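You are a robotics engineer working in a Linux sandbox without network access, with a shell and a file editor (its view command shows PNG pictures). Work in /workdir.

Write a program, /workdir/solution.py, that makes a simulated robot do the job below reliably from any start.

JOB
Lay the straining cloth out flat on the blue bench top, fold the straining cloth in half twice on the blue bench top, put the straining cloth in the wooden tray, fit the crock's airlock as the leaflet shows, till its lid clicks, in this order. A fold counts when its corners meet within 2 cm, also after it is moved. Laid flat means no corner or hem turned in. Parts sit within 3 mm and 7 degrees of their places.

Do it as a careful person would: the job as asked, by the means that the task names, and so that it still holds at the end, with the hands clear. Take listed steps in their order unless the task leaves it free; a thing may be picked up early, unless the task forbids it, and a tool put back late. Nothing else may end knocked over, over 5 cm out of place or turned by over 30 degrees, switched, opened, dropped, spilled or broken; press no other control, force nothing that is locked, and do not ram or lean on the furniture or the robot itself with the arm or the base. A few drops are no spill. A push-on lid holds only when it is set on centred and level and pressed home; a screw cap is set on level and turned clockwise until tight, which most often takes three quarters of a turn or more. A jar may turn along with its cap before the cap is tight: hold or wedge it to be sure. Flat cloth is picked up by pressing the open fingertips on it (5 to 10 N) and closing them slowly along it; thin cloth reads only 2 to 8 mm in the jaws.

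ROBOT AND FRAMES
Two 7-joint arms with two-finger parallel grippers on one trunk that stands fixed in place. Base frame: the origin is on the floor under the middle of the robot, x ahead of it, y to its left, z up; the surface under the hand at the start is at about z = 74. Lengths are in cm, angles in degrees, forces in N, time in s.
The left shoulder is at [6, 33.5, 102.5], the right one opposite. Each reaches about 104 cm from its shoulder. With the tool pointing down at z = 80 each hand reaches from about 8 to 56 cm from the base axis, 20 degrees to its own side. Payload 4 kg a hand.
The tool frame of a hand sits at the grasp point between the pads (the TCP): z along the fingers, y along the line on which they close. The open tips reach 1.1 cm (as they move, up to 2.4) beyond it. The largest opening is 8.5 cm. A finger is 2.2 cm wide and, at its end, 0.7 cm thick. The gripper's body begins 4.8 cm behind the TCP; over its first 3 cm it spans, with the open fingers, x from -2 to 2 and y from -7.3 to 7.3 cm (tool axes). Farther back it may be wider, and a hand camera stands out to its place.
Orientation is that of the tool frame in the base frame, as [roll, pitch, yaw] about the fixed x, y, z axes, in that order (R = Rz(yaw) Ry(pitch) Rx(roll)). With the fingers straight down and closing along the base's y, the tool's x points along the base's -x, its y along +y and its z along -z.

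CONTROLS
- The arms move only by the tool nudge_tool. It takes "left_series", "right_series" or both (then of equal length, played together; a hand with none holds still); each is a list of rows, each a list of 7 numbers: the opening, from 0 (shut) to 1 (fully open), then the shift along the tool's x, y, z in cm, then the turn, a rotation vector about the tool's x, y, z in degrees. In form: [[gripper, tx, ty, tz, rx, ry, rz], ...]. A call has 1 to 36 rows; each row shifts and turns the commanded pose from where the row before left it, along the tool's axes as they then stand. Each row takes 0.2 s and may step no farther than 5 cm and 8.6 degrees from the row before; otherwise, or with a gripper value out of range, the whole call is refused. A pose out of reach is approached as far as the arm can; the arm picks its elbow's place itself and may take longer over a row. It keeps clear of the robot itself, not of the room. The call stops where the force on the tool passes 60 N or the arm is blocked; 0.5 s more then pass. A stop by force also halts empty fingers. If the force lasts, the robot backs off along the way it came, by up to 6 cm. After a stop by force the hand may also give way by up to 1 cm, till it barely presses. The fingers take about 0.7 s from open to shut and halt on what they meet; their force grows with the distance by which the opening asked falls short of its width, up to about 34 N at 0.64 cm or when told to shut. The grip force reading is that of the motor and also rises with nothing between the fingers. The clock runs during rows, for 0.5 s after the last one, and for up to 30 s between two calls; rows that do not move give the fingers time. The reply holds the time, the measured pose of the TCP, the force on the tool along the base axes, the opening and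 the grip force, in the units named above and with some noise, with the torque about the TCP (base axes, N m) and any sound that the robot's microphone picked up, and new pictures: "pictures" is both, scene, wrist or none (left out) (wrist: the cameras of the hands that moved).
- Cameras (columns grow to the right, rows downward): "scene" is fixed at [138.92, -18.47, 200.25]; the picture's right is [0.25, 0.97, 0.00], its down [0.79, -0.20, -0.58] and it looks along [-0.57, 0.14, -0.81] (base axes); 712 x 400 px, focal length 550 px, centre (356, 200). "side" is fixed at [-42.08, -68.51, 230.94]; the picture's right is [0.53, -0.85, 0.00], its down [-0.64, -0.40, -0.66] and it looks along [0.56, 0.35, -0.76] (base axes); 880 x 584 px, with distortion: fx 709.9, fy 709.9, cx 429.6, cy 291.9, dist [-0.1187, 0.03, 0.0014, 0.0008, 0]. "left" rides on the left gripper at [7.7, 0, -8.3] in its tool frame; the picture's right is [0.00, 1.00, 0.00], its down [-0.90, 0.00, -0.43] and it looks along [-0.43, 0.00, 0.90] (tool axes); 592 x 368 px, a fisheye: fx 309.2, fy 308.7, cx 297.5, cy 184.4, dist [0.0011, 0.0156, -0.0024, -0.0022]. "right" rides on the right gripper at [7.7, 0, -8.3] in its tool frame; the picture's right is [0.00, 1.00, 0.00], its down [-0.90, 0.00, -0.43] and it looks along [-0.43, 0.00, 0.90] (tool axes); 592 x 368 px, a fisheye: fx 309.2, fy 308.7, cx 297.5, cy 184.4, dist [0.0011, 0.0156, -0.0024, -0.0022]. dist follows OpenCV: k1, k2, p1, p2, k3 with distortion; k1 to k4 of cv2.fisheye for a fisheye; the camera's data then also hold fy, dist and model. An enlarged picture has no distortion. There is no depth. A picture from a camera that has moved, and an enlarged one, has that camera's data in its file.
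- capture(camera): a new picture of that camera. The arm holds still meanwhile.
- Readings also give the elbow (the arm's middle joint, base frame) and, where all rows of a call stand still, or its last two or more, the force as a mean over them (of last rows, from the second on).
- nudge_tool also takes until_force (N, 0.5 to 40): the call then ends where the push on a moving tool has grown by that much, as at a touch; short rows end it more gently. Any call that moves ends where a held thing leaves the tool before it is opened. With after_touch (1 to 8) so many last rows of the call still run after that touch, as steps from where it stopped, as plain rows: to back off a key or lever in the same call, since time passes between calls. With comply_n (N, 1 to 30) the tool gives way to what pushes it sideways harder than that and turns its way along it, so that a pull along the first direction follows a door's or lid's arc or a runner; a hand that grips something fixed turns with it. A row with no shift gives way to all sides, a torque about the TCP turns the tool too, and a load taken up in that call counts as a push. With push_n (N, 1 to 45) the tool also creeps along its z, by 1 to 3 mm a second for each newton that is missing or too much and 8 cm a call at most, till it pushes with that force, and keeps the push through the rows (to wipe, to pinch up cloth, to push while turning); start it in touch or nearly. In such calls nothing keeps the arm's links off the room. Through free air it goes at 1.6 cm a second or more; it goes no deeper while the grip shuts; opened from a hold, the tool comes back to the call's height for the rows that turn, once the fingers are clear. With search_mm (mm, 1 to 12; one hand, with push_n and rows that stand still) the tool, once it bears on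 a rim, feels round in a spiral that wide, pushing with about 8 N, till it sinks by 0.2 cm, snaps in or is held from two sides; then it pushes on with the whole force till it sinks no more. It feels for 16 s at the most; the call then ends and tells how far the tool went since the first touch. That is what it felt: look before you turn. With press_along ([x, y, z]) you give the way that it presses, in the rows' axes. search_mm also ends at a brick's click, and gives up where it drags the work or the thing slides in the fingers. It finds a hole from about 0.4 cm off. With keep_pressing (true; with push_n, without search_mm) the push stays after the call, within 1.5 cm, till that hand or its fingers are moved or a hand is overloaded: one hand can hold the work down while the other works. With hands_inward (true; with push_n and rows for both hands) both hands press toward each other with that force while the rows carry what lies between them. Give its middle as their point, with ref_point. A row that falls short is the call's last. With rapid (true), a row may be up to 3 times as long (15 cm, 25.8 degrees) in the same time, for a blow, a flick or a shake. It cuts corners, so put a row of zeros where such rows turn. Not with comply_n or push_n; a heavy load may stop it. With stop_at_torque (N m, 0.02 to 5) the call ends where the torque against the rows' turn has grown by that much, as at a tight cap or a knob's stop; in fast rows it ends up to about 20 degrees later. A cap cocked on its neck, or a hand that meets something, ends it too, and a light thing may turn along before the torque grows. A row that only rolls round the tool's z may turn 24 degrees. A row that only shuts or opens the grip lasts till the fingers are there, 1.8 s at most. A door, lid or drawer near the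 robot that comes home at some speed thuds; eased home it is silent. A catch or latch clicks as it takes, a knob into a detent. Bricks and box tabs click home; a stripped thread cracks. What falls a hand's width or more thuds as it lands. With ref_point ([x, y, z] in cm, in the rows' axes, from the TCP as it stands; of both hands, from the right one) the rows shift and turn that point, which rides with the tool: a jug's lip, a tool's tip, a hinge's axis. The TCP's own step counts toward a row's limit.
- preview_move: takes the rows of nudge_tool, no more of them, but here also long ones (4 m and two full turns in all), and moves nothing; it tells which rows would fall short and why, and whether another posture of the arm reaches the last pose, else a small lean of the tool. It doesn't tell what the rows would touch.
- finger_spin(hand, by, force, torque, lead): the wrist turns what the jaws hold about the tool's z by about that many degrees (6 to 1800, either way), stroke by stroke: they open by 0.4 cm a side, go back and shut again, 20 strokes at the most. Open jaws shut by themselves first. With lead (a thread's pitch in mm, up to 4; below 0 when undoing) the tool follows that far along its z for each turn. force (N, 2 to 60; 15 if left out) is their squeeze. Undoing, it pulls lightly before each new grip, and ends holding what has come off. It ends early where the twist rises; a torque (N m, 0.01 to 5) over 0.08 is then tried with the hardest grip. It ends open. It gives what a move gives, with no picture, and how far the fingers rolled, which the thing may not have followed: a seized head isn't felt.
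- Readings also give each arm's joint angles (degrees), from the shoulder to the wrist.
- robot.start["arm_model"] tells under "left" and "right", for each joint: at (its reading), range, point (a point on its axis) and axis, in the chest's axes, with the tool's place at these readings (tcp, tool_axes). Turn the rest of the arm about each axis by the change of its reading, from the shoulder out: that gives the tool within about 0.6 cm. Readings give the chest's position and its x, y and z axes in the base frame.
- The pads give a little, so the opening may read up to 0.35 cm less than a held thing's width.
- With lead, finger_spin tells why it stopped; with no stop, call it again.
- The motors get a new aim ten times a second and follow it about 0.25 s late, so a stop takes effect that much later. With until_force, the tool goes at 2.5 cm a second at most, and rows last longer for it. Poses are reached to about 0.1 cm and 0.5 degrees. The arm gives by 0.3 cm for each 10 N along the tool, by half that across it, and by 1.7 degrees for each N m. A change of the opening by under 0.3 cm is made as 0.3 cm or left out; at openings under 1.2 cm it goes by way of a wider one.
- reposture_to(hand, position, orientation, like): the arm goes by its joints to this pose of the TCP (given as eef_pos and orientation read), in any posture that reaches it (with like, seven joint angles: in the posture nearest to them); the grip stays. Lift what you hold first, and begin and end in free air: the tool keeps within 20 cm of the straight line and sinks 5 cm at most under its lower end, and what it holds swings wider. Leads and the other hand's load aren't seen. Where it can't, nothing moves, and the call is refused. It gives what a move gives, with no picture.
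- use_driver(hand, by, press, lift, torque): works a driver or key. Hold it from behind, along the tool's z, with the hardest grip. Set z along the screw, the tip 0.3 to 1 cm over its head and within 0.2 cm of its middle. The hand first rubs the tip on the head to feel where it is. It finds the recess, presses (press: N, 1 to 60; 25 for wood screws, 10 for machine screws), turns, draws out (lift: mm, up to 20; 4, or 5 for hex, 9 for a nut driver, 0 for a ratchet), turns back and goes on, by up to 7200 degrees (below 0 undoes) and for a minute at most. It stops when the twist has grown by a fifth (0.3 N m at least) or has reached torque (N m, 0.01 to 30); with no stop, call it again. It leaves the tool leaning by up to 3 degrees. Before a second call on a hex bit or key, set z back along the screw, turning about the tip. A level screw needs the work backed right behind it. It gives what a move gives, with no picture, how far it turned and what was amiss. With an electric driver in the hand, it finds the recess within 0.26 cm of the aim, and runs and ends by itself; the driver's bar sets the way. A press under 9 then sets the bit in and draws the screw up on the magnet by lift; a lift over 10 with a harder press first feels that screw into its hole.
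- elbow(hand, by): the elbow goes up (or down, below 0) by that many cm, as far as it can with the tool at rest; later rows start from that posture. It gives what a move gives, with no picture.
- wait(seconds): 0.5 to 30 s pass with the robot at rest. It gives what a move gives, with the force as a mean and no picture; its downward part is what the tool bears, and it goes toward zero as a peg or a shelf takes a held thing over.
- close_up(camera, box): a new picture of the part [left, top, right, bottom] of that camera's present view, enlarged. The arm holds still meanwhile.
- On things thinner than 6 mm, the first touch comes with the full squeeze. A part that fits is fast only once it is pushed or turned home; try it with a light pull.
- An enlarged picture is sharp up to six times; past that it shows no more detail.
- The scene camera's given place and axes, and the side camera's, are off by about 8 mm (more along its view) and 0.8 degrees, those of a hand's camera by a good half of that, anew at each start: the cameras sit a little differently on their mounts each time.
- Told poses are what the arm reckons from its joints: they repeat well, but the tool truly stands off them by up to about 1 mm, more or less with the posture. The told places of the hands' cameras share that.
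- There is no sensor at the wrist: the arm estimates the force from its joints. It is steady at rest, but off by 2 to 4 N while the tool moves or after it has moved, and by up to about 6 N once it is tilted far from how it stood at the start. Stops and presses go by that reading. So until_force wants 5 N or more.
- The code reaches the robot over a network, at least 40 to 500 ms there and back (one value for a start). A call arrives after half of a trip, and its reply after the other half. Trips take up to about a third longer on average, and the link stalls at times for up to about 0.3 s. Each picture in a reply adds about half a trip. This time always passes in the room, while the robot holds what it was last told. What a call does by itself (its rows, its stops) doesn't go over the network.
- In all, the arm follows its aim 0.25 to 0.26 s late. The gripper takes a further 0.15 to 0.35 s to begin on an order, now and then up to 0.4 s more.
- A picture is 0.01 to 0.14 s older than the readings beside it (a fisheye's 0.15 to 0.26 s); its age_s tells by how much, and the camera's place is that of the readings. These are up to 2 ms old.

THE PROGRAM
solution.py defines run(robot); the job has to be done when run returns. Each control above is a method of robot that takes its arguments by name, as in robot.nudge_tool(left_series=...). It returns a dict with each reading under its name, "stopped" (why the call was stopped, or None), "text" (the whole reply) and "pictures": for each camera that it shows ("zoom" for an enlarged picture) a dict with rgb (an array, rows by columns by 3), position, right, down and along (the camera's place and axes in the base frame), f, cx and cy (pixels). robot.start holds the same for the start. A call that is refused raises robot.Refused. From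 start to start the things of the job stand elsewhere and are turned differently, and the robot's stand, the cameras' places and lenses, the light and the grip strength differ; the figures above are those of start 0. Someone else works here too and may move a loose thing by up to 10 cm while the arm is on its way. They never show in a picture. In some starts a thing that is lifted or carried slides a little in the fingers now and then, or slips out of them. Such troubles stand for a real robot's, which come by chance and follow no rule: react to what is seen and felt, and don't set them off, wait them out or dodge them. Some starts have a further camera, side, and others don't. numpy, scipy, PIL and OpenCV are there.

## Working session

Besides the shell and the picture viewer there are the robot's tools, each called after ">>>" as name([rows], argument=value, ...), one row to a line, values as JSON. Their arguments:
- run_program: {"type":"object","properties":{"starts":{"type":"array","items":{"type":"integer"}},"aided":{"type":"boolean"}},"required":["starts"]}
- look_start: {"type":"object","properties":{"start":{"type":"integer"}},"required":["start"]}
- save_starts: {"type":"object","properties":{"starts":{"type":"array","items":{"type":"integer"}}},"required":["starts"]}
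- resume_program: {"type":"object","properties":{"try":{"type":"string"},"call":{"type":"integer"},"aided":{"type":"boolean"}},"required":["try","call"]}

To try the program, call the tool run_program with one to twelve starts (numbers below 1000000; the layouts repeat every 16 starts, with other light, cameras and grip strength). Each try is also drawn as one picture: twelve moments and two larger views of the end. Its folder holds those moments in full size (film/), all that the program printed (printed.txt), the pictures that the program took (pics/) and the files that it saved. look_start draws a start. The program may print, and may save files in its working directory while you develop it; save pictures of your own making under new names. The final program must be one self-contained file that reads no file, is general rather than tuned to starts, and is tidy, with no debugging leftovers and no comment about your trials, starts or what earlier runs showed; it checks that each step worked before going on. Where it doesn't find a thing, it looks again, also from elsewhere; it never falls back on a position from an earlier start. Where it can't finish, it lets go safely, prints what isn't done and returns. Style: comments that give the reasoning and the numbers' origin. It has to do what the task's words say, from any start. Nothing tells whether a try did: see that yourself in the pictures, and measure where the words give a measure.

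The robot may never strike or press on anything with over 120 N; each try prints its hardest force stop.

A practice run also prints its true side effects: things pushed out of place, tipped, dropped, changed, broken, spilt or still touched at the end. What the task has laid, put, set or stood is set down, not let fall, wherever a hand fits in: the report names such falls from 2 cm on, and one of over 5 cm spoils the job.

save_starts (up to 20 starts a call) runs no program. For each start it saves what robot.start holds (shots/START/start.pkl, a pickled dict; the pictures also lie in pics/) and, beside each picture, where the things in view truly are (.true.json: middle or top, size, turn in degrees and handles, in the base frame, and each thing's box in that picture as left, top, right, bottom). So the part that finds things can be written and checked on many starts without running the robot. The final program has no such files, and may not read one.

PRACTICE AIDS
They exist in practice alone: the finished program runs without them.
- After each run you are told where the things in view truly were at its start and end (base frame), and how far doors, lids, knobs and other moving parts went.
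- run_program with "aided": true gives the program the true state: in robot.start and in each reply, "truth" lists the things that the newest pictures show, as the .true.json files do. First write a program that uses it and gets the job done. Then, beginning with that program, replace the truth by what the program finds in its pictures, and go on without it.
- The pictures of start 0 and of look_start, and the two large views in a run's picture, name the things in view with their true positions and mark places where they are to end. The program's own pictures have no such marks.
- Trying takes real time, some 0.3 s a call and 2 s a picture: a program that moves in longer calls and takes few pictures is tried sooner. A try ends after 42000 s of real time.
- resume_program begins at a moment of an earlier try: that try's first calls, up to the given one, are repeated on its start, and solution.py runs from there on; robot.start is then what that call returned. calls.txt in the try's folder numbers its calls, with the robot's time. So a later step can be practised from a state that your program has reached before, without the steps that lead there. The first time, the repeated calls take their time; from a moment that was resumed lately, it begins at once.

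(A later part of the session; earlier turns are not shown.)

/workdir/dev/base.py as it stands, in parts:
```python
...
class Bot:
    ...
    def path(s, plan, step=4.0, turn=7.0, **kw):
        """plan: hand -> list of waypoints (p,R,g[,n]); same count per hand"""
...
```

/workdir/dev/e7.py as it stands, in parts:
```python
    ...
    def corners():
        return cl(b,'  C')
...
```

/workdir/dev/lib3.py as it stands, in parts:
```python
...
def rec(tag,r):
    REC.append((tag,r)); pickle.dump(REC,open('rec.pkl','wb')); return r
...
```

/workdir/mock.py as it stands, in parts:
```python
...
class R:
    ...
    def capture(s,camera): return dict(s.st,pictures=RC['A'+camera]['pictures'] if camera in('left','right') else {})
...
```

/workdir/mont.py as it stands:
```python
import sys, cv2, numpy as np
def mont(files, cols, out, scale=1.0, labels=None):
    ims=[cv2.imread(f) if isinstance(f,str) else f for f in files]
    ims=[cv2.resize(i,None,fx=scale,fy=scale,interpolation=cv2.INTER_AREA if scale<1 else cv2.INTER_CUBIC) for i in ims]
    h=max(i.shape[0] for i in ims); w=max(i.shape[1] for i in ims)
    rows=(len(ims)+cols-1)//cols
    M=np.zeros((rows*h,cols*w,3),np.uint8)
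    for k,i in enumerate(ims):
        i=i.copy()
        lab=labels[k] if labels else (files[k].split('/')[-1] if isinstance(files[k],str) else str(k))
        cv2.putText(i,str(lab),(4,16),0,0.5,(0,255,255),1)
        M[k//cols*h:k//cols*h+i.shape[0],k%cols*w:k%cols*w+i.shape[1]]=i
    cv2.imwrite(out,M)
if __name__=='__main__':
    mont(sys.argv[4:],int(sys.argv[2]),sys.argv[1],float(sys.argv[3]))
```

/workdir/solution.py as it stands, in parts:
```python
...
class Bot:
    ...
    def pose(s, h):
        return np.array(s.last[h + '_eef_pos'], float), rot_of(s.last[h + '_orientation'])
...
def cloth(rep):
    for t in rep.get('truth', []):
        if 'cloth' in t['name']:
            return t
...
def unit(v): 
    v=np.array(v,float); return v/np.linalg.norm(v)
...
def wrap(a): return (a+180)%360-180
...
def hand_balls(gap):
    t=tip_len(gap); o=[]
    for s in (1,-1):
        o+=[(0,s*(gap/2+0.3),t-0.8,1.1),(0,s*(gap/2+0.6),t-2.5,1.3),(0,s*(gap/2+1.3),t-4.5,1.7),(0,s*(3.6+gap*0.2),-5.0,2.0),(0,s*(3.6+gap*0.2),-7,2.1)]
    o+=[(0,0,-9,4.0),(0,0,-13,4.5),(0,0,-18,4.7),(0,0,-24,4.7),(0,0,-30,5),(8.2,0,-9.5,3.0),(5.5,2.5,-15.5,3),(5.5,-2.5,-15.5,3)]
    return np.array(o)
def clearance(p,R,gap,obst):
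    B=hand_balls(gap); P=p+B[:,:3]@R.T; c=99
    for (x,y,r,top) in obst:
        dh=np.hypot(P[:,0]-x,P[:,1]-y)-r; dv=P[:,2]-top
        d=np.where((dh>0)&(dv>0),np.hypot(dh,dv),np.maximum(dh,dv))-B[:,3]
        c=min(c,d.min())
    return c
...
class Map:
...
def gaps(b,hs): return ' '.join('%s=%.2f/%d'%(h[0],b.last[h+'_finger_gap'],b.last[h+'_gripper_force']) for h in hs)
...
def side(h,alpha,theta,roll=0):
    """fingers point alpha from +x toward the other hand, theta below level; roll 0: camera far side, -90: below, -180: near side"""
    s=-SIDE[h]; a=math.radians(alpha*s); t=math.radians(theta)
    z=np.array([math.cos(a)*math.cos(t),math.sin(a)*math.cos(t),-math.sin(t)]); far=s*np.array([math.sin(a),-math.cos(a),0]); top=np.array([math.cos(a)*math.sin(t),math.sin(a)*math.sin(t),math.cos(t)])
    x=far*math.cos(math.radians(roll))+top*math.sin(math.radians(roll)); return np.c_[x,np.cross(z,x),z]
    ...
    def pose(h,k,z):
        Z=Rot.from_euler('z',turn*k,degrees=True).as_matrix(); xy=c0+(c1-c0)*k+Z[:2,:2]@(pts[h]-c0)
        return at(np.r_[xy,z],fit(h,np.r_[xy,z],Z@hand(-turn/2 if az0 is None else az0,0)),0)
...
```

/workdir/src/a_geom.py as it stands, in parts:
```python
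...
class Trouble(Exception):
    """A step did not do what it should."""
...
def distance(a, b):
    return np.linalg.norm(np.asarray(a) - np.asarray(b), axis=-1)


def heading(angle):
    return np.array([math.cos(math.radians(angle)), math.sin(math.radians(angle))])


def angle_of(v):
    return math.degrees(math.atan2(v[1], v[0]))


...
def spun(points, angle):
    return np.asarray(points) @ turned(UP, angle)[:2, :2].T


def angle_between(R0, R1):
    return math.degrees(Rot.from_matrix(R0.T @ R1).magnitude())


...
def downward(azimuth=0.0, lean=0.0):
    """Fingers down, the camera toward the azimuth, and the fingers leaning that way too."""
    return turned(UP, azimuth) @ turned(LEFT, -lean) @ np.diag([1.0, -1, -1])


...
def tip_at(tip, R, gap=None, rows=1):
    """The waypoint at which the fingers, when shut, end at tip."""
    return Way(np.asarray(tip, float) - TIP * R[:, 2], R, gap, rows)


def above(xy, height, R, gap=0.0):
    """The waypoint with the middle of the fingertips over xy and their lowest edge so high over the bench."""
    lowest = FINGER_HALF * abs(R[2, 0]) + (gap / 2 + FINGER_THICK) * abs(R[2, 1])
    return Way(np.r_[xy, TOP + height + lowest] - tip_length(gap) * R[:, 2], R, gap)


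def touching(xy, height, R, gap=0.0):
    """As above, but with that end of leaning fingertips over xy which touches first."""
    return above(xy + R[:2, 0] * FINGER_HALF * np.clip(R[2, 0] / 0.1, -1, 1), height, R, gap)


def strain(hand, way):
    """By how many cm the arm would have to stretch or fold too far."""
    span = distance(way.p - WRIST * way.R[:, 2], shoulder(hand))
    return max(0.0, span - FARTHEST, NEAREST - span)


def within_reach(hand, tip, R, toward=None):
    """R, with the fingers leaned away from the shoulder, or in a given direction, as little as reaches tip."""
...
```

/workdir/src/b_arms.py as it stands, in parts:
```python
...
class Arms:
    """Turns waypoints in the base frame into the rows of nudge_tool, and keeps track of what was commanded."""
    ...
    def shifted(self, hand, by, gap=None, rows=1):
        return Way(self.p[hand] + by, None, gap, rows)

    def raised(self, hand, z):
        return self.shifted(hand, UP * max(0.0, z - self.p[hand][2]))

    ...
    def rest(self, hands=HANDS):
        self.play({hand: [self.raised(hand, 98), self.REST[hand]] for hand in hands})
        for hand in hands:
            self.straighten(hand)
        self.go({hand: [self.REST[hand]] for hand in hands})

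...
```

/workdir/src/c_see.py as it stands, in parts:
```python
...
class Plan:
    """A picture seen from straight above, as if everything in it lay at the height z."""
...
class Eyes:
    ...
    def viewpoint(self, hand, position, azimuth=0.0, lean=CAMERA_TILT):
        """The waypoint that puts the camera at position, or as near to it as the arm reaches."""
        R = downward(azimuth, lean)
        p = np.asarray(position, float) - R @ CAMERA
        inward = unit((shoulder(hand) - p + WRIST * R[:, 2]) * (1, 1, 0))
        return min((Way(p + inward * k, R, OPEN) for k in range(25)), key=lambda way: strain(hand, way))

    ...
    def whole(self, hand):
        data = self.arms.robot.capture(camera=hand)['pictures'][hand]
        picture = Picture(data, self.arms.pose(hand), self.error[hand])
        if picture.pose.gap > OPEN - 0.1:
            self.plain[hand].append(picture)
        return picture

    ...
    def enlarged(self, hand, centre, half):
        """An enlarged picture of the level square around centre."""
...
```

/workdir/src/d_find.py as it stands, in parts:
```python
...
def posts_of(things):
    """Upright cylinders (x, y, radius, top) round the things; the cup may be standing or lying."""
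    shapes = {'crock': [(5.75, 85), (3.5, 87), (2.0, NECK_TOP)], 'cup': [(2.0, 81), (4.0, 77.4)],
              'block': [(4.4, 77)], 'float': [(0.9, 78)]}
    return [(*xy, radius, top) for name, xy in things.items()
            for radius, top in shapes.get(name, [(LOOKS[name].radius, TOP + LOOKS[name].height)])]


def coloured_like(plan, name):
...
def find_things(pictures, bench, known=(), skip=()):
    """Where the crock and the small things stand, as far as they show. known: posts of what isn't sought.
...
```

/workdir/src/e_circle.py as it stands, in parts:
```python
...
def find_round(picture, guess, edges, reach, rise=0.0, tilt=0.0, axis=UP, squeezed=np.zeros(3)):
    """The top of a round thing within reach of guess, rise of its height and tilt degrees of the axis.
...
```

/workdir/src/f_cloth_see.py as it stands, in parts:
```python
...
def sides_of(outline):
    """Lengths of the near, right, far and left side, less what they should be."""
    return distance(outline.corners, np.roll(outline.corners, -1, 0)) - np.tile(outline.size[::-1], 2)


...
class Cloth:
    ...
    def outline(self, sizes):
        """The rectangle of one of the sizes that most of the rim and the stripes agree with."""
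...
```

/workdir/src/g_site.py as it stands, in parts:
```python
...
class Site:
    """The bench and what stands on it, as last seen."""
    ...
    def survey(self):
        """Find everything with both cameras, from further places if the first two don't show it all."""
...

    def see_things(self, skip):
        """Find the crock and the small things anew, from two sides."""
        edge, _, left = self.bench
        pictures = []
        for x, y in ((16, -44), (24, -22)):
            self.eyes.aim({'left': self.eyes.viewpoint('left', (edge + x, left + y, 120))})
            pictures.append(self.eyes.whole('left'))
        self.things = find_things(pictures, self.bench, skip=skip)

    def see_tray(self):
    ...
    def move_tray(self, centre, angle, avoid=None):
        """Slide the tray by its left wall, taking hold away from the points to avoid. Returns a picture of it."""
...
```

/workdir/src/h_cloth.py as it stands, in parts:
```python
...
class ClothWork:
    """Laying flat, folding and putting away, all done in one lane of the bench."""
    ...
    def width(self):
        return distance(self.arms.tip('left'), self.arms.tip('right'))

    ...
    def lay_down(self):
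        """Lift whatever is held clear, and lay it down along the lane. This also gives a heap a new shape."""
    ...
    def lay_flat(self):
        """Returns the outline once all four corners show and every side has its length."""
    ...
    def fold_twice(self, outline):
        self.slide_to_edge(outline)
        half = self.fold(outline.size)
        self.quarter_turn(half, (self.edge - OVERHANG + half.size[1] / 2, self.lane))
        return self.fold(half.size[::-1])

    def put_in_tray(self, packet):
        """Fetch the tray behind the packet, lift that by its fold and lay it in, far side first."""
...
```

```bash
cd /workdir; cat > src/i_airlock.py <<'EOF'
# ---------------------------------------------------------------------------------------------- the airlock

# In the leaflet's order. Sizes as measured in the pictures: edges are the circles that show (radius, depth under
# the top), and grip is how far under the top the fingertips go. A part's foot meets its seat at the height entry.
# From there it is lowered by sink, has found the hole if it goes by engaged, and then has its top at home.
Part = namedtuple('Part', 'edges height grip seat entry sink engaged home push')
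NECK = Part([(1.89, 0), (1.465, 0)], *[None] * 6, NECK_TOP, 0)
RING = Part([(2.8, 0), (2.1, 0), (2.8, 1.0)], 1.1, 1.0, NECK, NECK_TOP, 2.3, 1.6, 87.9, 0)
BUNG = Part([(1.8, 0), (0.51, 0.08), (1.8, 1.2)], 2.8, 1.25, NECK, NECK_TOP, 1.7, 0.6, 90.4, 15)
CUP = Part([(1.69, 0), (1.39, 0), (1.69, 4.2)], 6.4, 3.0, BUNG, 90.4, 2.3, 1.2, 94.6, 28)
FLOAT = Part([(0.945, 0), (0.945, 4.0)], 4.0, 1.2, CUP, 95.2, 2.9, 2.0, 95.6, 0)
LID = Part([(2.09, 0), (2.09, 2.2)], 2.2, 1.8, CUP, 94.6, 0.75, 0.2, 96.2, 40)
PARTS = {'ring': RING, 'bung': BUNG, 'cup': CUP, 'float': FLOAT, 'lid': LID}

SURE = 0.55                             # support of circles that are really there is 0.6 to 0.95
AZIMUTHS = range(-105, 106, 15)         # what the last joint allows all over the bench

# A part in the left hand: the middle of its top and its axis in the tool frame, and the tool's axes for fitting it.
Hold = namedtuple('Hold', 'top axis R')


def width_of(part):
    return 2 * part.edges[0][0]


def gripping(part, top, R):
    """The waypoint that has an upright part in the middle of the pads, 1.3 cm behind their tips."""
    way = above(top[:2] + 1.3 * R[:2, 2], top[2] - part.grip - TOP, R, width_of(part))
    return way._replace(gap=width_of(part) + 1.6)


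def lying_cup(plan):
    """The middle of a lying cup's rim and the way from its stem to there, by matching its shadow picture."""
    white = (coloured_like(plan, 'cup') & ~coloured_like(plan, 'float')).astype(np.float32) * 2 - 1
    size = 7 * plan.density
    offsets, best = np.stack(np.mgrid[-size:size + 1, -size:size + 1], -1) / plan.density, None
    for angle in range(0, 360, 4):
        along, aside = np.moveaxis(spun(offsets, -angle), -1, 0)
        shape = (along < 0) & (along > -CUP.height) & (abs(aside) < np.where(along > -4.2, 1.7, 0.55))
        score = cv2.filter2D(white, -1, (shape / shape.sum()).astype(np.float32), borderType=cv2.BORDER_CONSTANT)
        if best is None or score.max() > best[0]:
            best = (score.max(), plan.points.reshape(-1, 2)[score.argmax()], heading(angle))
    return best[1:] if best[0] > 0.5 else None


class Airlock:
    """The left hand fits the parts one by one, looking at part and seat in the same picture pose."""

    def __init__(self, site):
        self.site, self.arms, self.eyes = site, site.arms, site.eyes
        self.fitted, self.taken_from = [], None

    def go(self, ways, step=4.8, within=0.6):
        self.arms.go({'left': ways}, step, within)

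    def play(self, ways, step=4.8, **options):
        return self.arms.play({'left': ways}, step, **options)

    def over(self, way, z):
        """The waypoint straight over this one, leaning if the arm needs it."""
        tip = np.r_[(way.p + TIP * way.R[:, 2])[:2], z]
        return tip_at(tip, within_reach('left', tip, way.R), way.gap)

    def locate(self, guess, edges, reach, rise=0.0, **how):
        """A round top near guess. Its height is taken as guessed, unless its size in the picture says otherwise."""
        picture = self.eyes.enlarged('left', guess, edges[0][0] + reach + 0.6 * (edges[-1][1] + rise) + 0.5)
        circle = find_round(picture, guess, edges, reach, **how)
        if rise:
            free = find_round(picture, guess, edges, reach, rise, **how)
            if abs(free.centre[2] - guess[2]) > 0.3 and free.support > circle.support + 0.05:
                circle = free
        note_round(guess, circle, free if rise else None)  #DEV
        return circle

    def awkwardness(self, way, name):
        """Rises where the arm is strained or the hand comes within 1.5 cm of a thing, the wall or the leaflet."""
        bench, things = self.site.bench, self.site.things
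        posts = posts_of({other: xy for other, xy in things.items() if other != name})
        centres, radii = hand_balls(way)
        x, y, z = centres.T
        room = (np.minimum(bench.left - 0.8 - y, bench.edge + LEAFLET - x + (z - TOP) / 2) - radii).min()
        if way.p[2] < NECK_TOP:
            room = min(room, clearance(way, posts + [(*things['crock'], 2.1, LID.home)]))
        return 3 * strain('left', way) + 2 * max(0, 1.5 - room)

    def fitting_axes(self, name, lean):
        """Cost and tool axes of the best way to come at the crock with the fingers leaning so."""
        part = PARTS[name]
        top = np.r_[self.site.things['crock'], part.entry + part.height + 2]
        return min(((self.awkwardness(gripping(part, top, downward(azimuth, lean)), name) + 0.004 * abs(azimuth),
                     downward(azimuth, lean)) for azimuth in AZIMUTHS), key=lambda option: option[0])

    def reach_standing(self, name):
        """Come over a standing part and look. Returns the grip's waypoint and the hold, if it stands there."""
        part, options = PARTS[name], []
        top = np.r_[self.site.things[name], TOP + part.height]
        for lean in range(0, 41, 5):
            cost, fitting = self.fitting_axes(name, lean)
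            for azimuth in AZIMUTHS:
                way = gripping(part, top, downward(azimuth, lean))
                options.append((cost + self.awkwardness(way, name) + 3 * strain('left', way._replace(p=way.p + 9 * UP))
                                + 0.03 * abs(lean - 10) + 0.003 * angle_between(way.R, fitting), way, fitting))
        _, way, fitting = min(options, key=lambda option: option[0])
        self.go([self.arms.raised('left', 102), self.over(way, 99), way._replace(p=way.p + 9 * UP), Way()])
        circle = self.locate(top, part.edges, 1.6)
        if circle.support < SURE:
            return None
        way = gripping(part, circle.centre, way.R)
        return way, Hold(way.R.T @ (circle.centre - way.p), way.R.T @ UP, fitting)

    def reach_lying_cup(self):
        """As above for a cup on its side. Fingers that lean toward its stem can stand it up over the crock."""
        xy, level = self.site.things['cup'], TOP + width_of(CUP) / 2
        self.eyes.aim({'left': self.eyes.viewpoint('left', np.r_[xy - (2, 0), 104])})
        found = lying_cup(Plan(self.eyes.enlarged('left', np.r_[xy, level], 8), xy, 8, level))
        if found is None:
            return None
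        top, axis, options = np.r_[found[0], level], np.r_[found[1], 0], []
        for lean in range(20, 51, 5):
            cost, fitting = self.fitting_axes('cup', 90 - lean)
            R = downward(angle_of(axis), -lean)
            way = Way(top - 1.8 * axis - 0.1 * UP - 1.6 * R[:, 2], R, width_of(CUP) + 1.6)
            options.append((cost + self.awkwardness(way, 'cup') + 0.02 * abs(lean - 40), way, fitting))
        _, way, fitting = min(options, key=lambda option: option[0])
        self.go([self.over(way, 96), way._replace(p=way.p + 9 * UP)])
        return way, Hold(way.R.T @ (top - way.p), way.R.T @ axis, fitting)

    def holds(self, part):
        """The pads and the rubber give, so a grip reads up to 0.45 cm under the part's width."""
        return -0.6 < self.arms.gap('left') - width_of(part) < 0.3 and self.arms.opening['left'] < width_of(part)

    def pick(self, name):
        part = PARTS[name]
        found = name in self.site.things and (self.reach_standing(name) or name == 'cup' and self.reach_lying_cup())
        if not found:
            raise Trouble('the %s is not where it was seen' % name)
        way, hold = found
        self.go([way._replace(p=way.p + (part.grip + 1) * UP)], 2.5, 0.3)
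        if not self.play([way], 0.5, until_force=12):
            self.play([Way(gap=width_of(part) + 0.5), Way(gap=width_of(part) - 0.8), Way(rows=2)])
        if not self.holds(part):
            raise Trouble('the fingers missed the %s' % name)
        self.taken_from = way
        shift = way.R.T @ (way.p - self.arms.pose('left').p)
        return hold._replace(top=(hold.top + shift) * (1, 0, 1))    # the jaws centre it

    def looking(self, part, hold):
        """The pose with the part 2.5 cm higher than its seat and so far back that it doesn't hide it."""
        camera, top = hold.R @ CAMERA, hold.R @ hold.top
        ahead = unit(np.cross(UP, hold.R[:, 1]))
        rim = top + ahead * width_of(part) / 2 - camera
        shadow = (rim * (1 + (part.height + 2.5) / -rim[2]) + camera - top) @ ahead
        back = max(5, shadow + 2.5)
        return Way(np.r_[self.site.things['crock'], part.entry + part.height + 2.5] - ahead * back - top, hold.R)

    def sight(self, name, hold):
        """Returns the hold as the camera sees it, and the middle of the seat."""
        part = PARTS[name]
        for _ in range(2):
            self.go([self.looking(part, hold), Way()], 3.5, 0.4)
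            if not self.holds(part):
                raise Trouble('the %s slipped out' % name)
            p, R = self.arms.pose('left')[:2]
            held = self.locate(p + R @ hold.top, part.edges, 0.8, 1.2, axis=R @ hold.axis, tilt=9 * (part is CUP),
                               squeezed=R[:, 1] * (part is BUNG))
            if held.support > SURE - 0.1:
                tilted = held.axis @ R @ hold.axis < math.cos(math.radians(1.5))    # less is the picture's noise
                hold = hold._replace(top=R.T @ (held.centre - p), axis=R.T @ held.axis if tilted else hold.axis)
            seat = self.locate(np.r_[self.site.things['crock'], part.seat.home], part.seat.edges, 1.5)
            if seat.support > SURE:
                self.site.things['crock'] = seat.centre[:2]
                return hold, seat.centre[:2]
            self.site.see_things(self.fitted + [name], None)
        raise Trouble('the seat of the %s is not to be seen' % name)

    def insert(self, name, hold):
        """Lower the part until it touches. If that is on the rim, look again and try a little to the side."""
        part, arms = PARTS[name], self.arms
        for aside in ((0, 0), (0, 0), (0.15, 0), (-0.15, 0), (0, 0.15), (0, -0.15)):
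            hold, seat = self.sight(name, hold)
            R = Rot.align_vectors([UP], [hold.R @ hold.axis])[0].as_matrix() @ hold.R
            foot = hold.top - part.height * hold.axis

            def foot_now():
                p, axes = arms.pose('left')[:2]
                return p + axes @ foot

            self.go([Way(np.r_[seat, part.entry + z] - R @ foot, R) for z in (2.5, 0.7)] + [Way()], 2, 0.3)
            error = np.r_[seat + aside, part.entry + 0.7] - foot_now()      # the arm's own, about 1 mm
            self.play([arms.shifted('left', error - UP * z) for z in (0, 0.7 + part.sink)], 0.25, until_force=6)
            print('sunk', name, np.round(part.entry - foot_now()[2], 2), np.round(error, 2))  #DEV
            if not self.holds(part):
                raise Trouble('the %s slipped out' % name)
            if part.entry - foot_now()[2] > part.engaged:
                return hold
            self.play([Way(np.r_[arms.p['left'][:2], self.looking(part, hold).p[2]])], 1.5)
        raise Trouble('the %s does not go in' % name)

    def push(self, force):
        """Push straight down and ease off. Returns whether something clicked."""
        self.play([Way(rows=10)], push_n=force, press_along=(-self.arms.R['left'][2]).tolist())
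        heard = any(sound in self.arms.last['text'] for sound in ('snap', 'click'))
        self.play([Way(self.arms.pose('left').p)])
        return heard

    def seat_home(self, name, hold):
        """Push the part home, let go and look. What still stands proud is pressed with the fingertips."""
        part, arms = PARTS[name], self.arms
        clicked = part.push and self.push(part.push)
        self.taken_from = None
        self.play([Way(gap=width_of(part) + 1.3), Way(), arms.shifted('left', 2 * UP - 2 * arms.R['left'][:, 2])], 1.5)
        for attempt in range(3):
            look = self.looking(part, hold)
            self.go([arms.raised('left', look.p[2]), look._replace(gap=width_of(part) + 2), Way()], 3)
            xy = self.site.things['crock']
            top = self.locate(np.r_[xy, part.home], [edge for edge in part.edges if edge[1] < 3], 0.8, 1.5)
            if top.support < SURE:
                raise Trouble('the %s is not on the crock' % name)
            if top.centre[2] < part.home + 0.3 and (clicked or attempt or part is not LID):
                return
            if part.push:
                R = within_reach('left', top.centre, downward(angle_of(np.cross(UP, hold.R[:, 1])), 10))
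                self.go([Way(gap=0)] + [touching(xy, top.centre[2] - TOP + z, R) for z in (5, 1.2)], 3, 0.3)
                clicked = self.push(40)
                self.play([arms.shifted('left', 4 * UP)])
        raise Trouble('the %s is not home' % name)

    def put_back(self, part):
        """Set a part that is still in the hand down where it was, and open."""
        arms, way = self.arms, self.taken_from
        if way and self.holds(part):
            self.play([arms.raised('left', 106), self.over(way, 102)._replace(gap=None), Way(way.p + 2 * UP, way.R)], 3)
            self.play([Way(way.p)], 0.5, until_force=8)
        self.taken_from = None
        self.play([Way(gap=width_of(part) + 1.6), Way(), arms.shifted('left', 5 * UP)], 2)

    def fit(self, name):
        part, arms = PARTS[name], self.arms
        for attempt in range(4):
            try:
                if attempt or not self.fitted:
                    self.site.see_things(self.fitted)
                hold = self.pick(name)
                look, here = self.looking(part, hold), Way(arms.p['left'], arms.R['left'])
                self.go([arms.shifted('left', 3 * UP), self.over(here, look.p[2] - 1),
                         look._replace(p=look.p + 1.5 * UP)], 3.5)
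                self.seat_home(name, self.insert(name, hold))
                self.fitted.append(name)
                self.site.things.pop(name, None)
                return
            except Trouble as trouble:
                print('Fitting the airlock:', trouble)
                self.put_back(part)
        raise Trouble('the %s could not be fitted' % name)


EOF
cat > src/j_run.py <<'EOF'
# -------------------------------------------------------------------------------------------------- the job

def put_cloth_away(site, to_do):
    """The tray stands where the cloth has to be spread, so it waits in the back corner and is then put back."""
    home, work = site.tray, ClothWork(site)
    corner = (site.bench.edge + 52, site.bench.right + 12.8)
    print('lane', work.lane, 'bench', site.bench, site.tray, site.things)  #DEV
    try:
        for _ in range(3):
            try:
                site.move_tray(corner, 0, site.heap.rim)
                to_do.update(CLOTH_STEPS)
                flat = work.lay_flat()
                to_do.discard(CLOTH_STEPS[0])
                packet = work.fold_twice(flat)
                to_do.discard(CLOTH_STEPS[1])
                work.put_in_tray(packet)
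                to_do.discard(CLOTH_STEPS[2])
                return
            except Trouble as trouble:
                print('Starting over with the cloth:', trouble)
                work.lay_down()
        raise Trouble('three goes at the cloth failed')
    finally:
        site.move_tray(home.centre, home.angle)


CLOTH_STEPS = ['lay the cloth flat', 'fold it twice', 'put it in the tray']
AIRLOCK_STEPS = {name: 'fit the ' + name for name in PARTS}


def run(robot):
    site, steps = Site(robot), CLOTH_STEPS + list(AIRLOCK_STEPS.values())
    to_do = set(steps)
    try:
        site.survey()
        dev_cloth(put_cloth_away, site, to_do) if True else \
        put_cloth_away(site, to_do)
        site.arms.rest()
        airlock = Airlock(site)
        for name, step in AIRLOCK_STEPS.items():
            airlock.fit(name)
            to_do.discard(step)
        print('Done.')
    except (Trouble, robot.Refused) as trouble:
        print('Stopped: %s. Not done: %s.' % (trouble, ', '.join(step for step in steps if step in to_do)))
    site.arms.play({hand: [site.arms.raised(hand, 104), Arms.REST[hand]] for hand in HANDS})
EOF
python3 - <<'EOF'
def sub(f,a,b):
    s=open(f).read(); assert s.count(a)==1,(f,a,s.count(a)); open(f,'w').write(s.replace(a,b))
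sub('/workdir/src/j_run.py','''        dev_cloth(put_cloth_away, site, to_do) if True else \\
''','')
sub('/workdir/src/g_site.py','''    def see_things(self, skip):
        """Find the crock and the small things anew, from two sides."""
        edge, _, left = self.bench
        pictures = []
        for x, y in ((16, -44), (24, -22)):
            self.eyes.aim({'left': self.eyes.viewpoint('left', (edge + x, left + y, 120))})
            pictures.append(self.eyes.whole('left'))
        self.things = find_things(pictures, self.bench, skip=skip)
''','''    def see_things(self, skip, gap=OPEN):
        """Find the crock and the small things anew, from two sides."""
        edge, _, left = self.bench
        pictures = []
        for x, y in ((18, -44), (24, -22)):
            self.eyes.aim({'left': self.eyes.viewpoint('left', (edge + x, left + y, 122))._replace(gap=gap)})
            pictures.append(self.eyes.whole('left'))
        things = find_things(pictures, self.bench, skip=skip)
        if 'crock' not in things:
            raise Trouble('the crock is not to be seen')
        self.things = things
''')
EOF
cat > dev/wrap.py <<'EOF'


# ================================================================= development wrapper
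import pickle, traceback, sys as _sys, time as _time, builtins as _b
np.set_printoptions(precision=2, suppress=True, linewidth=220)
_LOG = open('log.txt', 'w'); _REC = []; _P = None
def print(*a, **k):
    _b.print(*a, file=_LOG, **k); _LOG.flush()
def _where():
    f = _sys._getframe(2); names = []
    while f and f.f_code.co_name != 'run':
        if f.f_code.co_name not in ('play', 'go', 'aim', 'call', '<lambda>', '_run'): names.append(f.f_code.co_name)
        f = f.f_back
    return '<'.join(names[:3])
class Proxy:
    def __init__(s, robot):
        s.r, s.start, s.Refused, s.n, s.T, s.t = robot, robot.start, robot.Refused, 0, {}, 0
        s.truth(robot.start); s.last = robot.start
    def truth(s, r):
        s.now = {t['name'] + ('_top' if 'top' in t else ''): t for t in r.pop('truth', [])}; s.T.update(s.now)
    def __getattr__(s, name):
        def call(**k):
            s.n += 1; w = _where()
            try: r = getattr(s.r, name)(**k)
            except s.r.Refused as e:
                print('  #%d %s %s REFUSED %s' % (s.n, name, w, str(e)[:300])); raise
            if r.get('pictures'):
                s.truth(r); _REC.append(dict(n=s.n, where=w, pictures=r['pictures'], truth=s.now, pose={h: (s.last[h + '_eef_pos'], s.last[h + '_orientation'], s.last[h + '_finger_gap']) for h in HANDS}))
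                pickle.dump(_REC[-1], open('rec%03d.pkl' % s.n, 'wb')); _REC.pop()
                print('  #%d %s %s' % (s.n, name, w))
            elif 'left_eef_pos' in r:
                s.last = r; hs = [h for h in HANDS if h + '_series' in k or k.get('hand') == h]
                extra = [l[:230] for l in r['text'].split('\n') if l and not l.startswith(('left_', 'right_', 'time', 'chest', 'left joints', 'right joints', 'stops so far'))]
                print('  #%d t%.1f %s' % (s.n, r['time'], w), *['%s p%s F%s g%.2f/%d J%s' % (h[0], np.round(r[h + '_eef_pos'], 1).tolist(), np.round(r[h + '_contact_force']).astype(int).tolist(), r[h + '_finger_gap'], r[h + '_gripper_force'], np.round(r[h + '_joint angles']).astype(int).tolist()) for h in hs], *extra, sep=' | ')
            return r
        return call
def _cloth():
    t = _P.now.get('straining cloth')
    return 'TRUE %s top %s open %s' % (t['own_corners'], t['top_z'], t['lies_open']) if t else 'no truth'
def peek(tag):
    if not PEEK: return
    cam = 'side' if 'side' in _P.start['pictures'] else 'scene'
    _P.capture(camera=cam); print('PEEK', tag, _cloth())
def note(cloth, outline):
    print('SEEN', cloth and 'open %.2f' % cloth.open, outline and 'angle %.1f size %s gaps %s sides %s spill %.1f corners %s' % (outline.angle, outline.size, outline.gaps.round(1), sides_of(outline).round(1), outline.spill, outline.corners.round(1).tolist()), '\n    ', _cloth())
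    if cloth is not None and _P.n:
        P = cloth.plan; im = P.rgb.copy(); px = lambda p: tuple(((p - P.origin) * P.density).astype(int)[::-1].tolist())
        for p in cloth.rim[::4]: cv2.circle(im, px(p), 1, (0, 0, 0), -1)
        for k in range(4 if outline else 0): cv2.line(im, px(outline.corners[k]), px(outline.corners[k - 1]), (0, 255, 0), 1)
        cv2.imwrite('c%03d.jpg' % _P.n, im[::-1, ::-1, ::-1])
def note_round(guess, circle, free):
    near = sorted((t for t in _P.now.values() if 'foot_top_z' in t), key=lambda t: distance(np.r_[t['centre'][:2], t['foot_top_z'][1]], guess))[:1]
    print('ROUND guess', np.array(guess), 'got', circle.centre, 'axis', circle.axis, '%.2f' % circle.support, free and ('free', free.centre, round(float(free.support), 2)), [(t['name'], t['centre'], t['foot_top_z'], t['tilt']) for t in near])
_run, _cloth_job = run, put_cloth_away
def put_cloth_away(site, to_do):
    try:
        if DO_CLOTH: _cloth_job(site, to_do)
    except Exception:
        print('CLOTH FAILED', traceback.format_exc())
    print('CLOTH END', _P.last['time'], to_do, _P.T.get('straining cloth'))
def run(robot):
    global _P
    _P = Proxy(robot)
    try: _run(_P)
    except Exception: print('CRASH', traceback.format_exc())
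    print('END', _P.last['time'])
PEEK = DO_CLOTH = True
EOF
cat > mk.sh <<'EOF'
#!/bin/bash
# mk.sh dev [extra.py] | final
cd /workdir
if [ "$1" = final ]; then cat src/*.py | grep -v '#DEV$' > solution.py; else cat src/*.py dev/wrap.py $2 > solution.py; fi
python3 -m py_compile solution.py && wc -l solution.py; awk 'length>120{print FILENAME": "FNR}' src/*.py
EOF
chmod +x mk.sh; ./mk.sh dev; python3 -m pyflakes solution.py 2>&1 | head -20
```

```text
1741 solution.py
src/h_cloth.py: 274
src/h_cloth.py: 327
python3.13: No module named pyflakes
```

```bash
cd /workdir; ls shots/0 shots/0/pics; python3 - <<'EOF'
import json,glob,pickle
from dv import *
L={}
for i in range(16):
    T={}
    for f in glob.glob('shots/%d/pics/*.true.json'%i):
        d=json.load(open(f)); d=d if isinstance(d,list) else d.get('things',d)
        T.update(truth({'truth':d}))
    for run in ('012','011','006'):
        f='runs/%s_start%d/rec.pkl'%(run,i)
        if os.path.exists(f):
            for t,r in pickle.load(open(f,'rb'))[:4]:
                for k,v in truth(r).items(): T.setdefault(k,v)
    L[i]=T
    print(i,len(T),T['blue bench top_top']['top'],{k[:9]:(v.get('centre') or v.get('top'))[:2] for k,v in T.items() if 'bench' not in k and 'leaf' not in k}, T['wooden tray_top']['yaw'])
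pickle.dump(L,open('/tmp/layouts.pkl','wb'))
EOF
```

```text
shots/0:
pics
start.pkl

shots/0/pics:
000_left.json
000_left.png
000_left.true.json
000_right.json
000_right.png
000_right.true.json
000_scene.json
000_scene.png
000_scene.true.json
000_side.json
000_side.png
000_side.true.json
0 12 [72.0, -9.9, 74.0] {'straining': [51.3, -13.0], 'wooden tr': [65.2, -36.8], 'cider cro': [62.9, 17.5], 'green nec': [42.8, 41.2], 'rubber bu': [54.8, 31.9], 'airlock c': [47.1, 22.2], 'yellow fl': [61.8, 4.2], 'red airlo': [57.8, 41.7], 'drilled b': [45.5, 31.1]} -82.0
1 11 [67.0, 0.1, 74.0] {'straining': [52.8, -3.6], 'wooden tr': [57.0, -36.4], 'cider cro': [70.9, 22.9], 'green nec': [51.2, 27.7], 'rubber bu': [59.1, 35.7], 'airlock c': [47.7, 14.1], 'yellow fl': [46.6, 36.5], 'red airlo': [62.7, 49.5], 'drilled b': [40.5, 41.1]} -85.0
2 11 [72.0, -4.9, 74.0] {'straining': [54.4, -10.2], 'wooden tr': [60.4, -44.0], 'cider cro': [74.3, 15.8], 'green nec': [55.9, 20.1], 'rubber bu': [60.6, 29.5], 'airlock c': [50.2, 14.8], 'yellow fl': [64.0, 35.2], 'red airlo': [62.7, 42.4], 'drilled b': [45.5, 36.1]} -63.0
3 11 [72.0, -4.9, 74.0] {'straining': [57.8, -1.9], 'wooden tr': [62.3, -39.1], 'cider cro': [71.4, 21.3], 'green nec': [47.1, 11.1], 'rubber bu': [60.1, 36.0], 'airlock c': [64.5, 46.6], 'yellow fl': [51.4, 26.3], 'red airlo': [53.3, 46.1], 'drilled b': [45.5, 36.1]} -114.0
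4 11 [72.0, 0.1, 74.0] {'straining': [55.4, 0.8], 'wooden tr': [57.8, -32.9], 'cider cro': [73.3, 20.7], 'green nec': [50.2, 16.3], 'rubber bu': [69.1, 45.4], 'airlock c': [59.9, 31.8], 'yellow fl': [58.6, 25.2], 'red airlo': [56.1, 43.5], 'drilled b': [45.5, 41.1]} -94.0
5 11 [72.0, 0.1, 74.0] {'straining': [53.7, -0.9], 'wooden tr': [58.2, -33.1], 'cider cro': [69.8, 44.1], 'green nec': [49.8, 29.3], 'rubber bu': [58.3, 52.4], 'airlock c': [66.3, 14.4], 'yellow fl': [69.4, 24.7], 'red airlo': [52.3, 22.2], 'drilled b': [45.5, 41.1]} -102.0
6 11 [67.0, 0.1, 74.0] {'straining': [53.9, -1.6], 'wooden tr': [58.8, -30.5], 'cider cro': [63.5, 31.7], 'green nec': [36.4, 32.9], 'rubber bu': [34.9, 20.5], 'airlock c': [44.6, 32.6], 'yellow fl': [37.0, 25.7], 'red airlo': [47.3, 14.7], 'drilled b': [40.5, 41.1]} -84.0
7 11 [77.0, 5.1, 74.0] {'straining': [58.1, 9.5], 'wooden tr': [70.4, -31.6], 'cider cro': [70.5, 38.8], 'green nec': [56.1, 38.1], 'rubber bu': [54.9, 57.5], 'airlock c': [55.3, 25.8], 'yellow fl': [57.1, 21.6], 'red airlo': [67.2, 55.2], 'drilled b': [50.5, 46.1]} -63.0
8 11 [72.0, -9.9, 74.0] {'straining': [58.8, -7.7], 'wooden tr': [68.0, -46.7], 'cider cro': [66.0, 16.4], 'green nec': [51.3, 13.7], 'rubber bu': [48.4, 3.2], 'airlock c': [56.6, 29.8], 'yellow fl': [60.9, 45.1], 'red airlo': [72.8, 36.0], 'drilled b': [45.5, 31.1]} -108.0
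9 11 [72.0, -9.9, 74.0] {'straining': [62.7, -8.9], 'wooden tr': [64.2, -51.4], 'cider cro': [73.4, 18.1], 'green nec': [61.3, 39.7], 'rubber bu': [56.4, 29.4], 'airlock c': [72.1, 35.0], 'yellow fl': [40.8, 22.2], 'red airlo': [60.4, 19.6], 'drilled b': [45.5, 31.1]} -71.0
10 11 [72.0, 0.1, 74.0] {'straining': [57.2, 2.2], 'wooden tr': [69.7, -39.5], 'cider cro': [72.6, 26.8], 'green nec': [42.8, 49.8], 'rubber bu': [57.8, 42.0], 'airlock c': [43.1, 27.0], 'yellow fl': [69.7, 47.9], 'red airlo': [59.3, 29.2], 'drilled b': [45.5, 41.1]} -66.0
11 11 [67.0, -14.9, 74.0] {'straining': [50.9, -17.3], 'wooden tr': [53.0, -43.3], 'cider cro': [69.7, 7.4], 'green nec': [46.3, 34.5], 'rubber bu': [57.3, 34.2], 'airlock c': [49.8, -0.1], 'yellow fl': [57.2, 24.3], 'red airlo': [49.4, 8.1], 'drilled b': [40.5, 26.1]} -102.0
12 12 [77.0, -9.9, 74.0] {'straining': [65.4, -8.4], 'wooden tr': [73.8, -43.1], 'cider cro': [72.3, 18.3], 'green nec': [58.4, 27.7], 'rubber bu': [59.2, 17.2], 'airlock c': [71.9, 37.9], 'yellow fl': [47.8, 37.1], 'red airlo': [60.5, 44.2], 'drilled b': [50.5, 31.1]} -89.0
13 11 [67.0, -4.9, 74.0] {'straining': [49.6, -8.1], 'wooden tr': [62.3, -40.5], 'cider cro': [67.6, 15.7], 'green nec': [52.9, 8.3], 'rubber bu': [36.0, 28.5], 'airlock c': [57.7, 29.1], 'yellow fl': [58.7, 52.3], 'red airlo': [49.8, 30.2], 'drilled b': [40.5, 36.1]} -105.0
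14 12 [77.0, -4.9, 74.0] {'straining': [58.0, -6.4], 'wooden tr': [70.7, -47.9], 'cider cro': [68.7, 12.4], 'green nec': [67.8, 36.2], 'rubber bu': [49.8, 49.2], 'airlock c': [50.2, 23.8], 'yellow fl': [68.2, 42.7], 'red airlo': [62.8, 27.1], 'drilled b': [50.5, 36.1]} -100.0Traceback (most recent call last):
  File "<stdin>", line 15, in <module>
KeyError: 'blue bench top_top'
```

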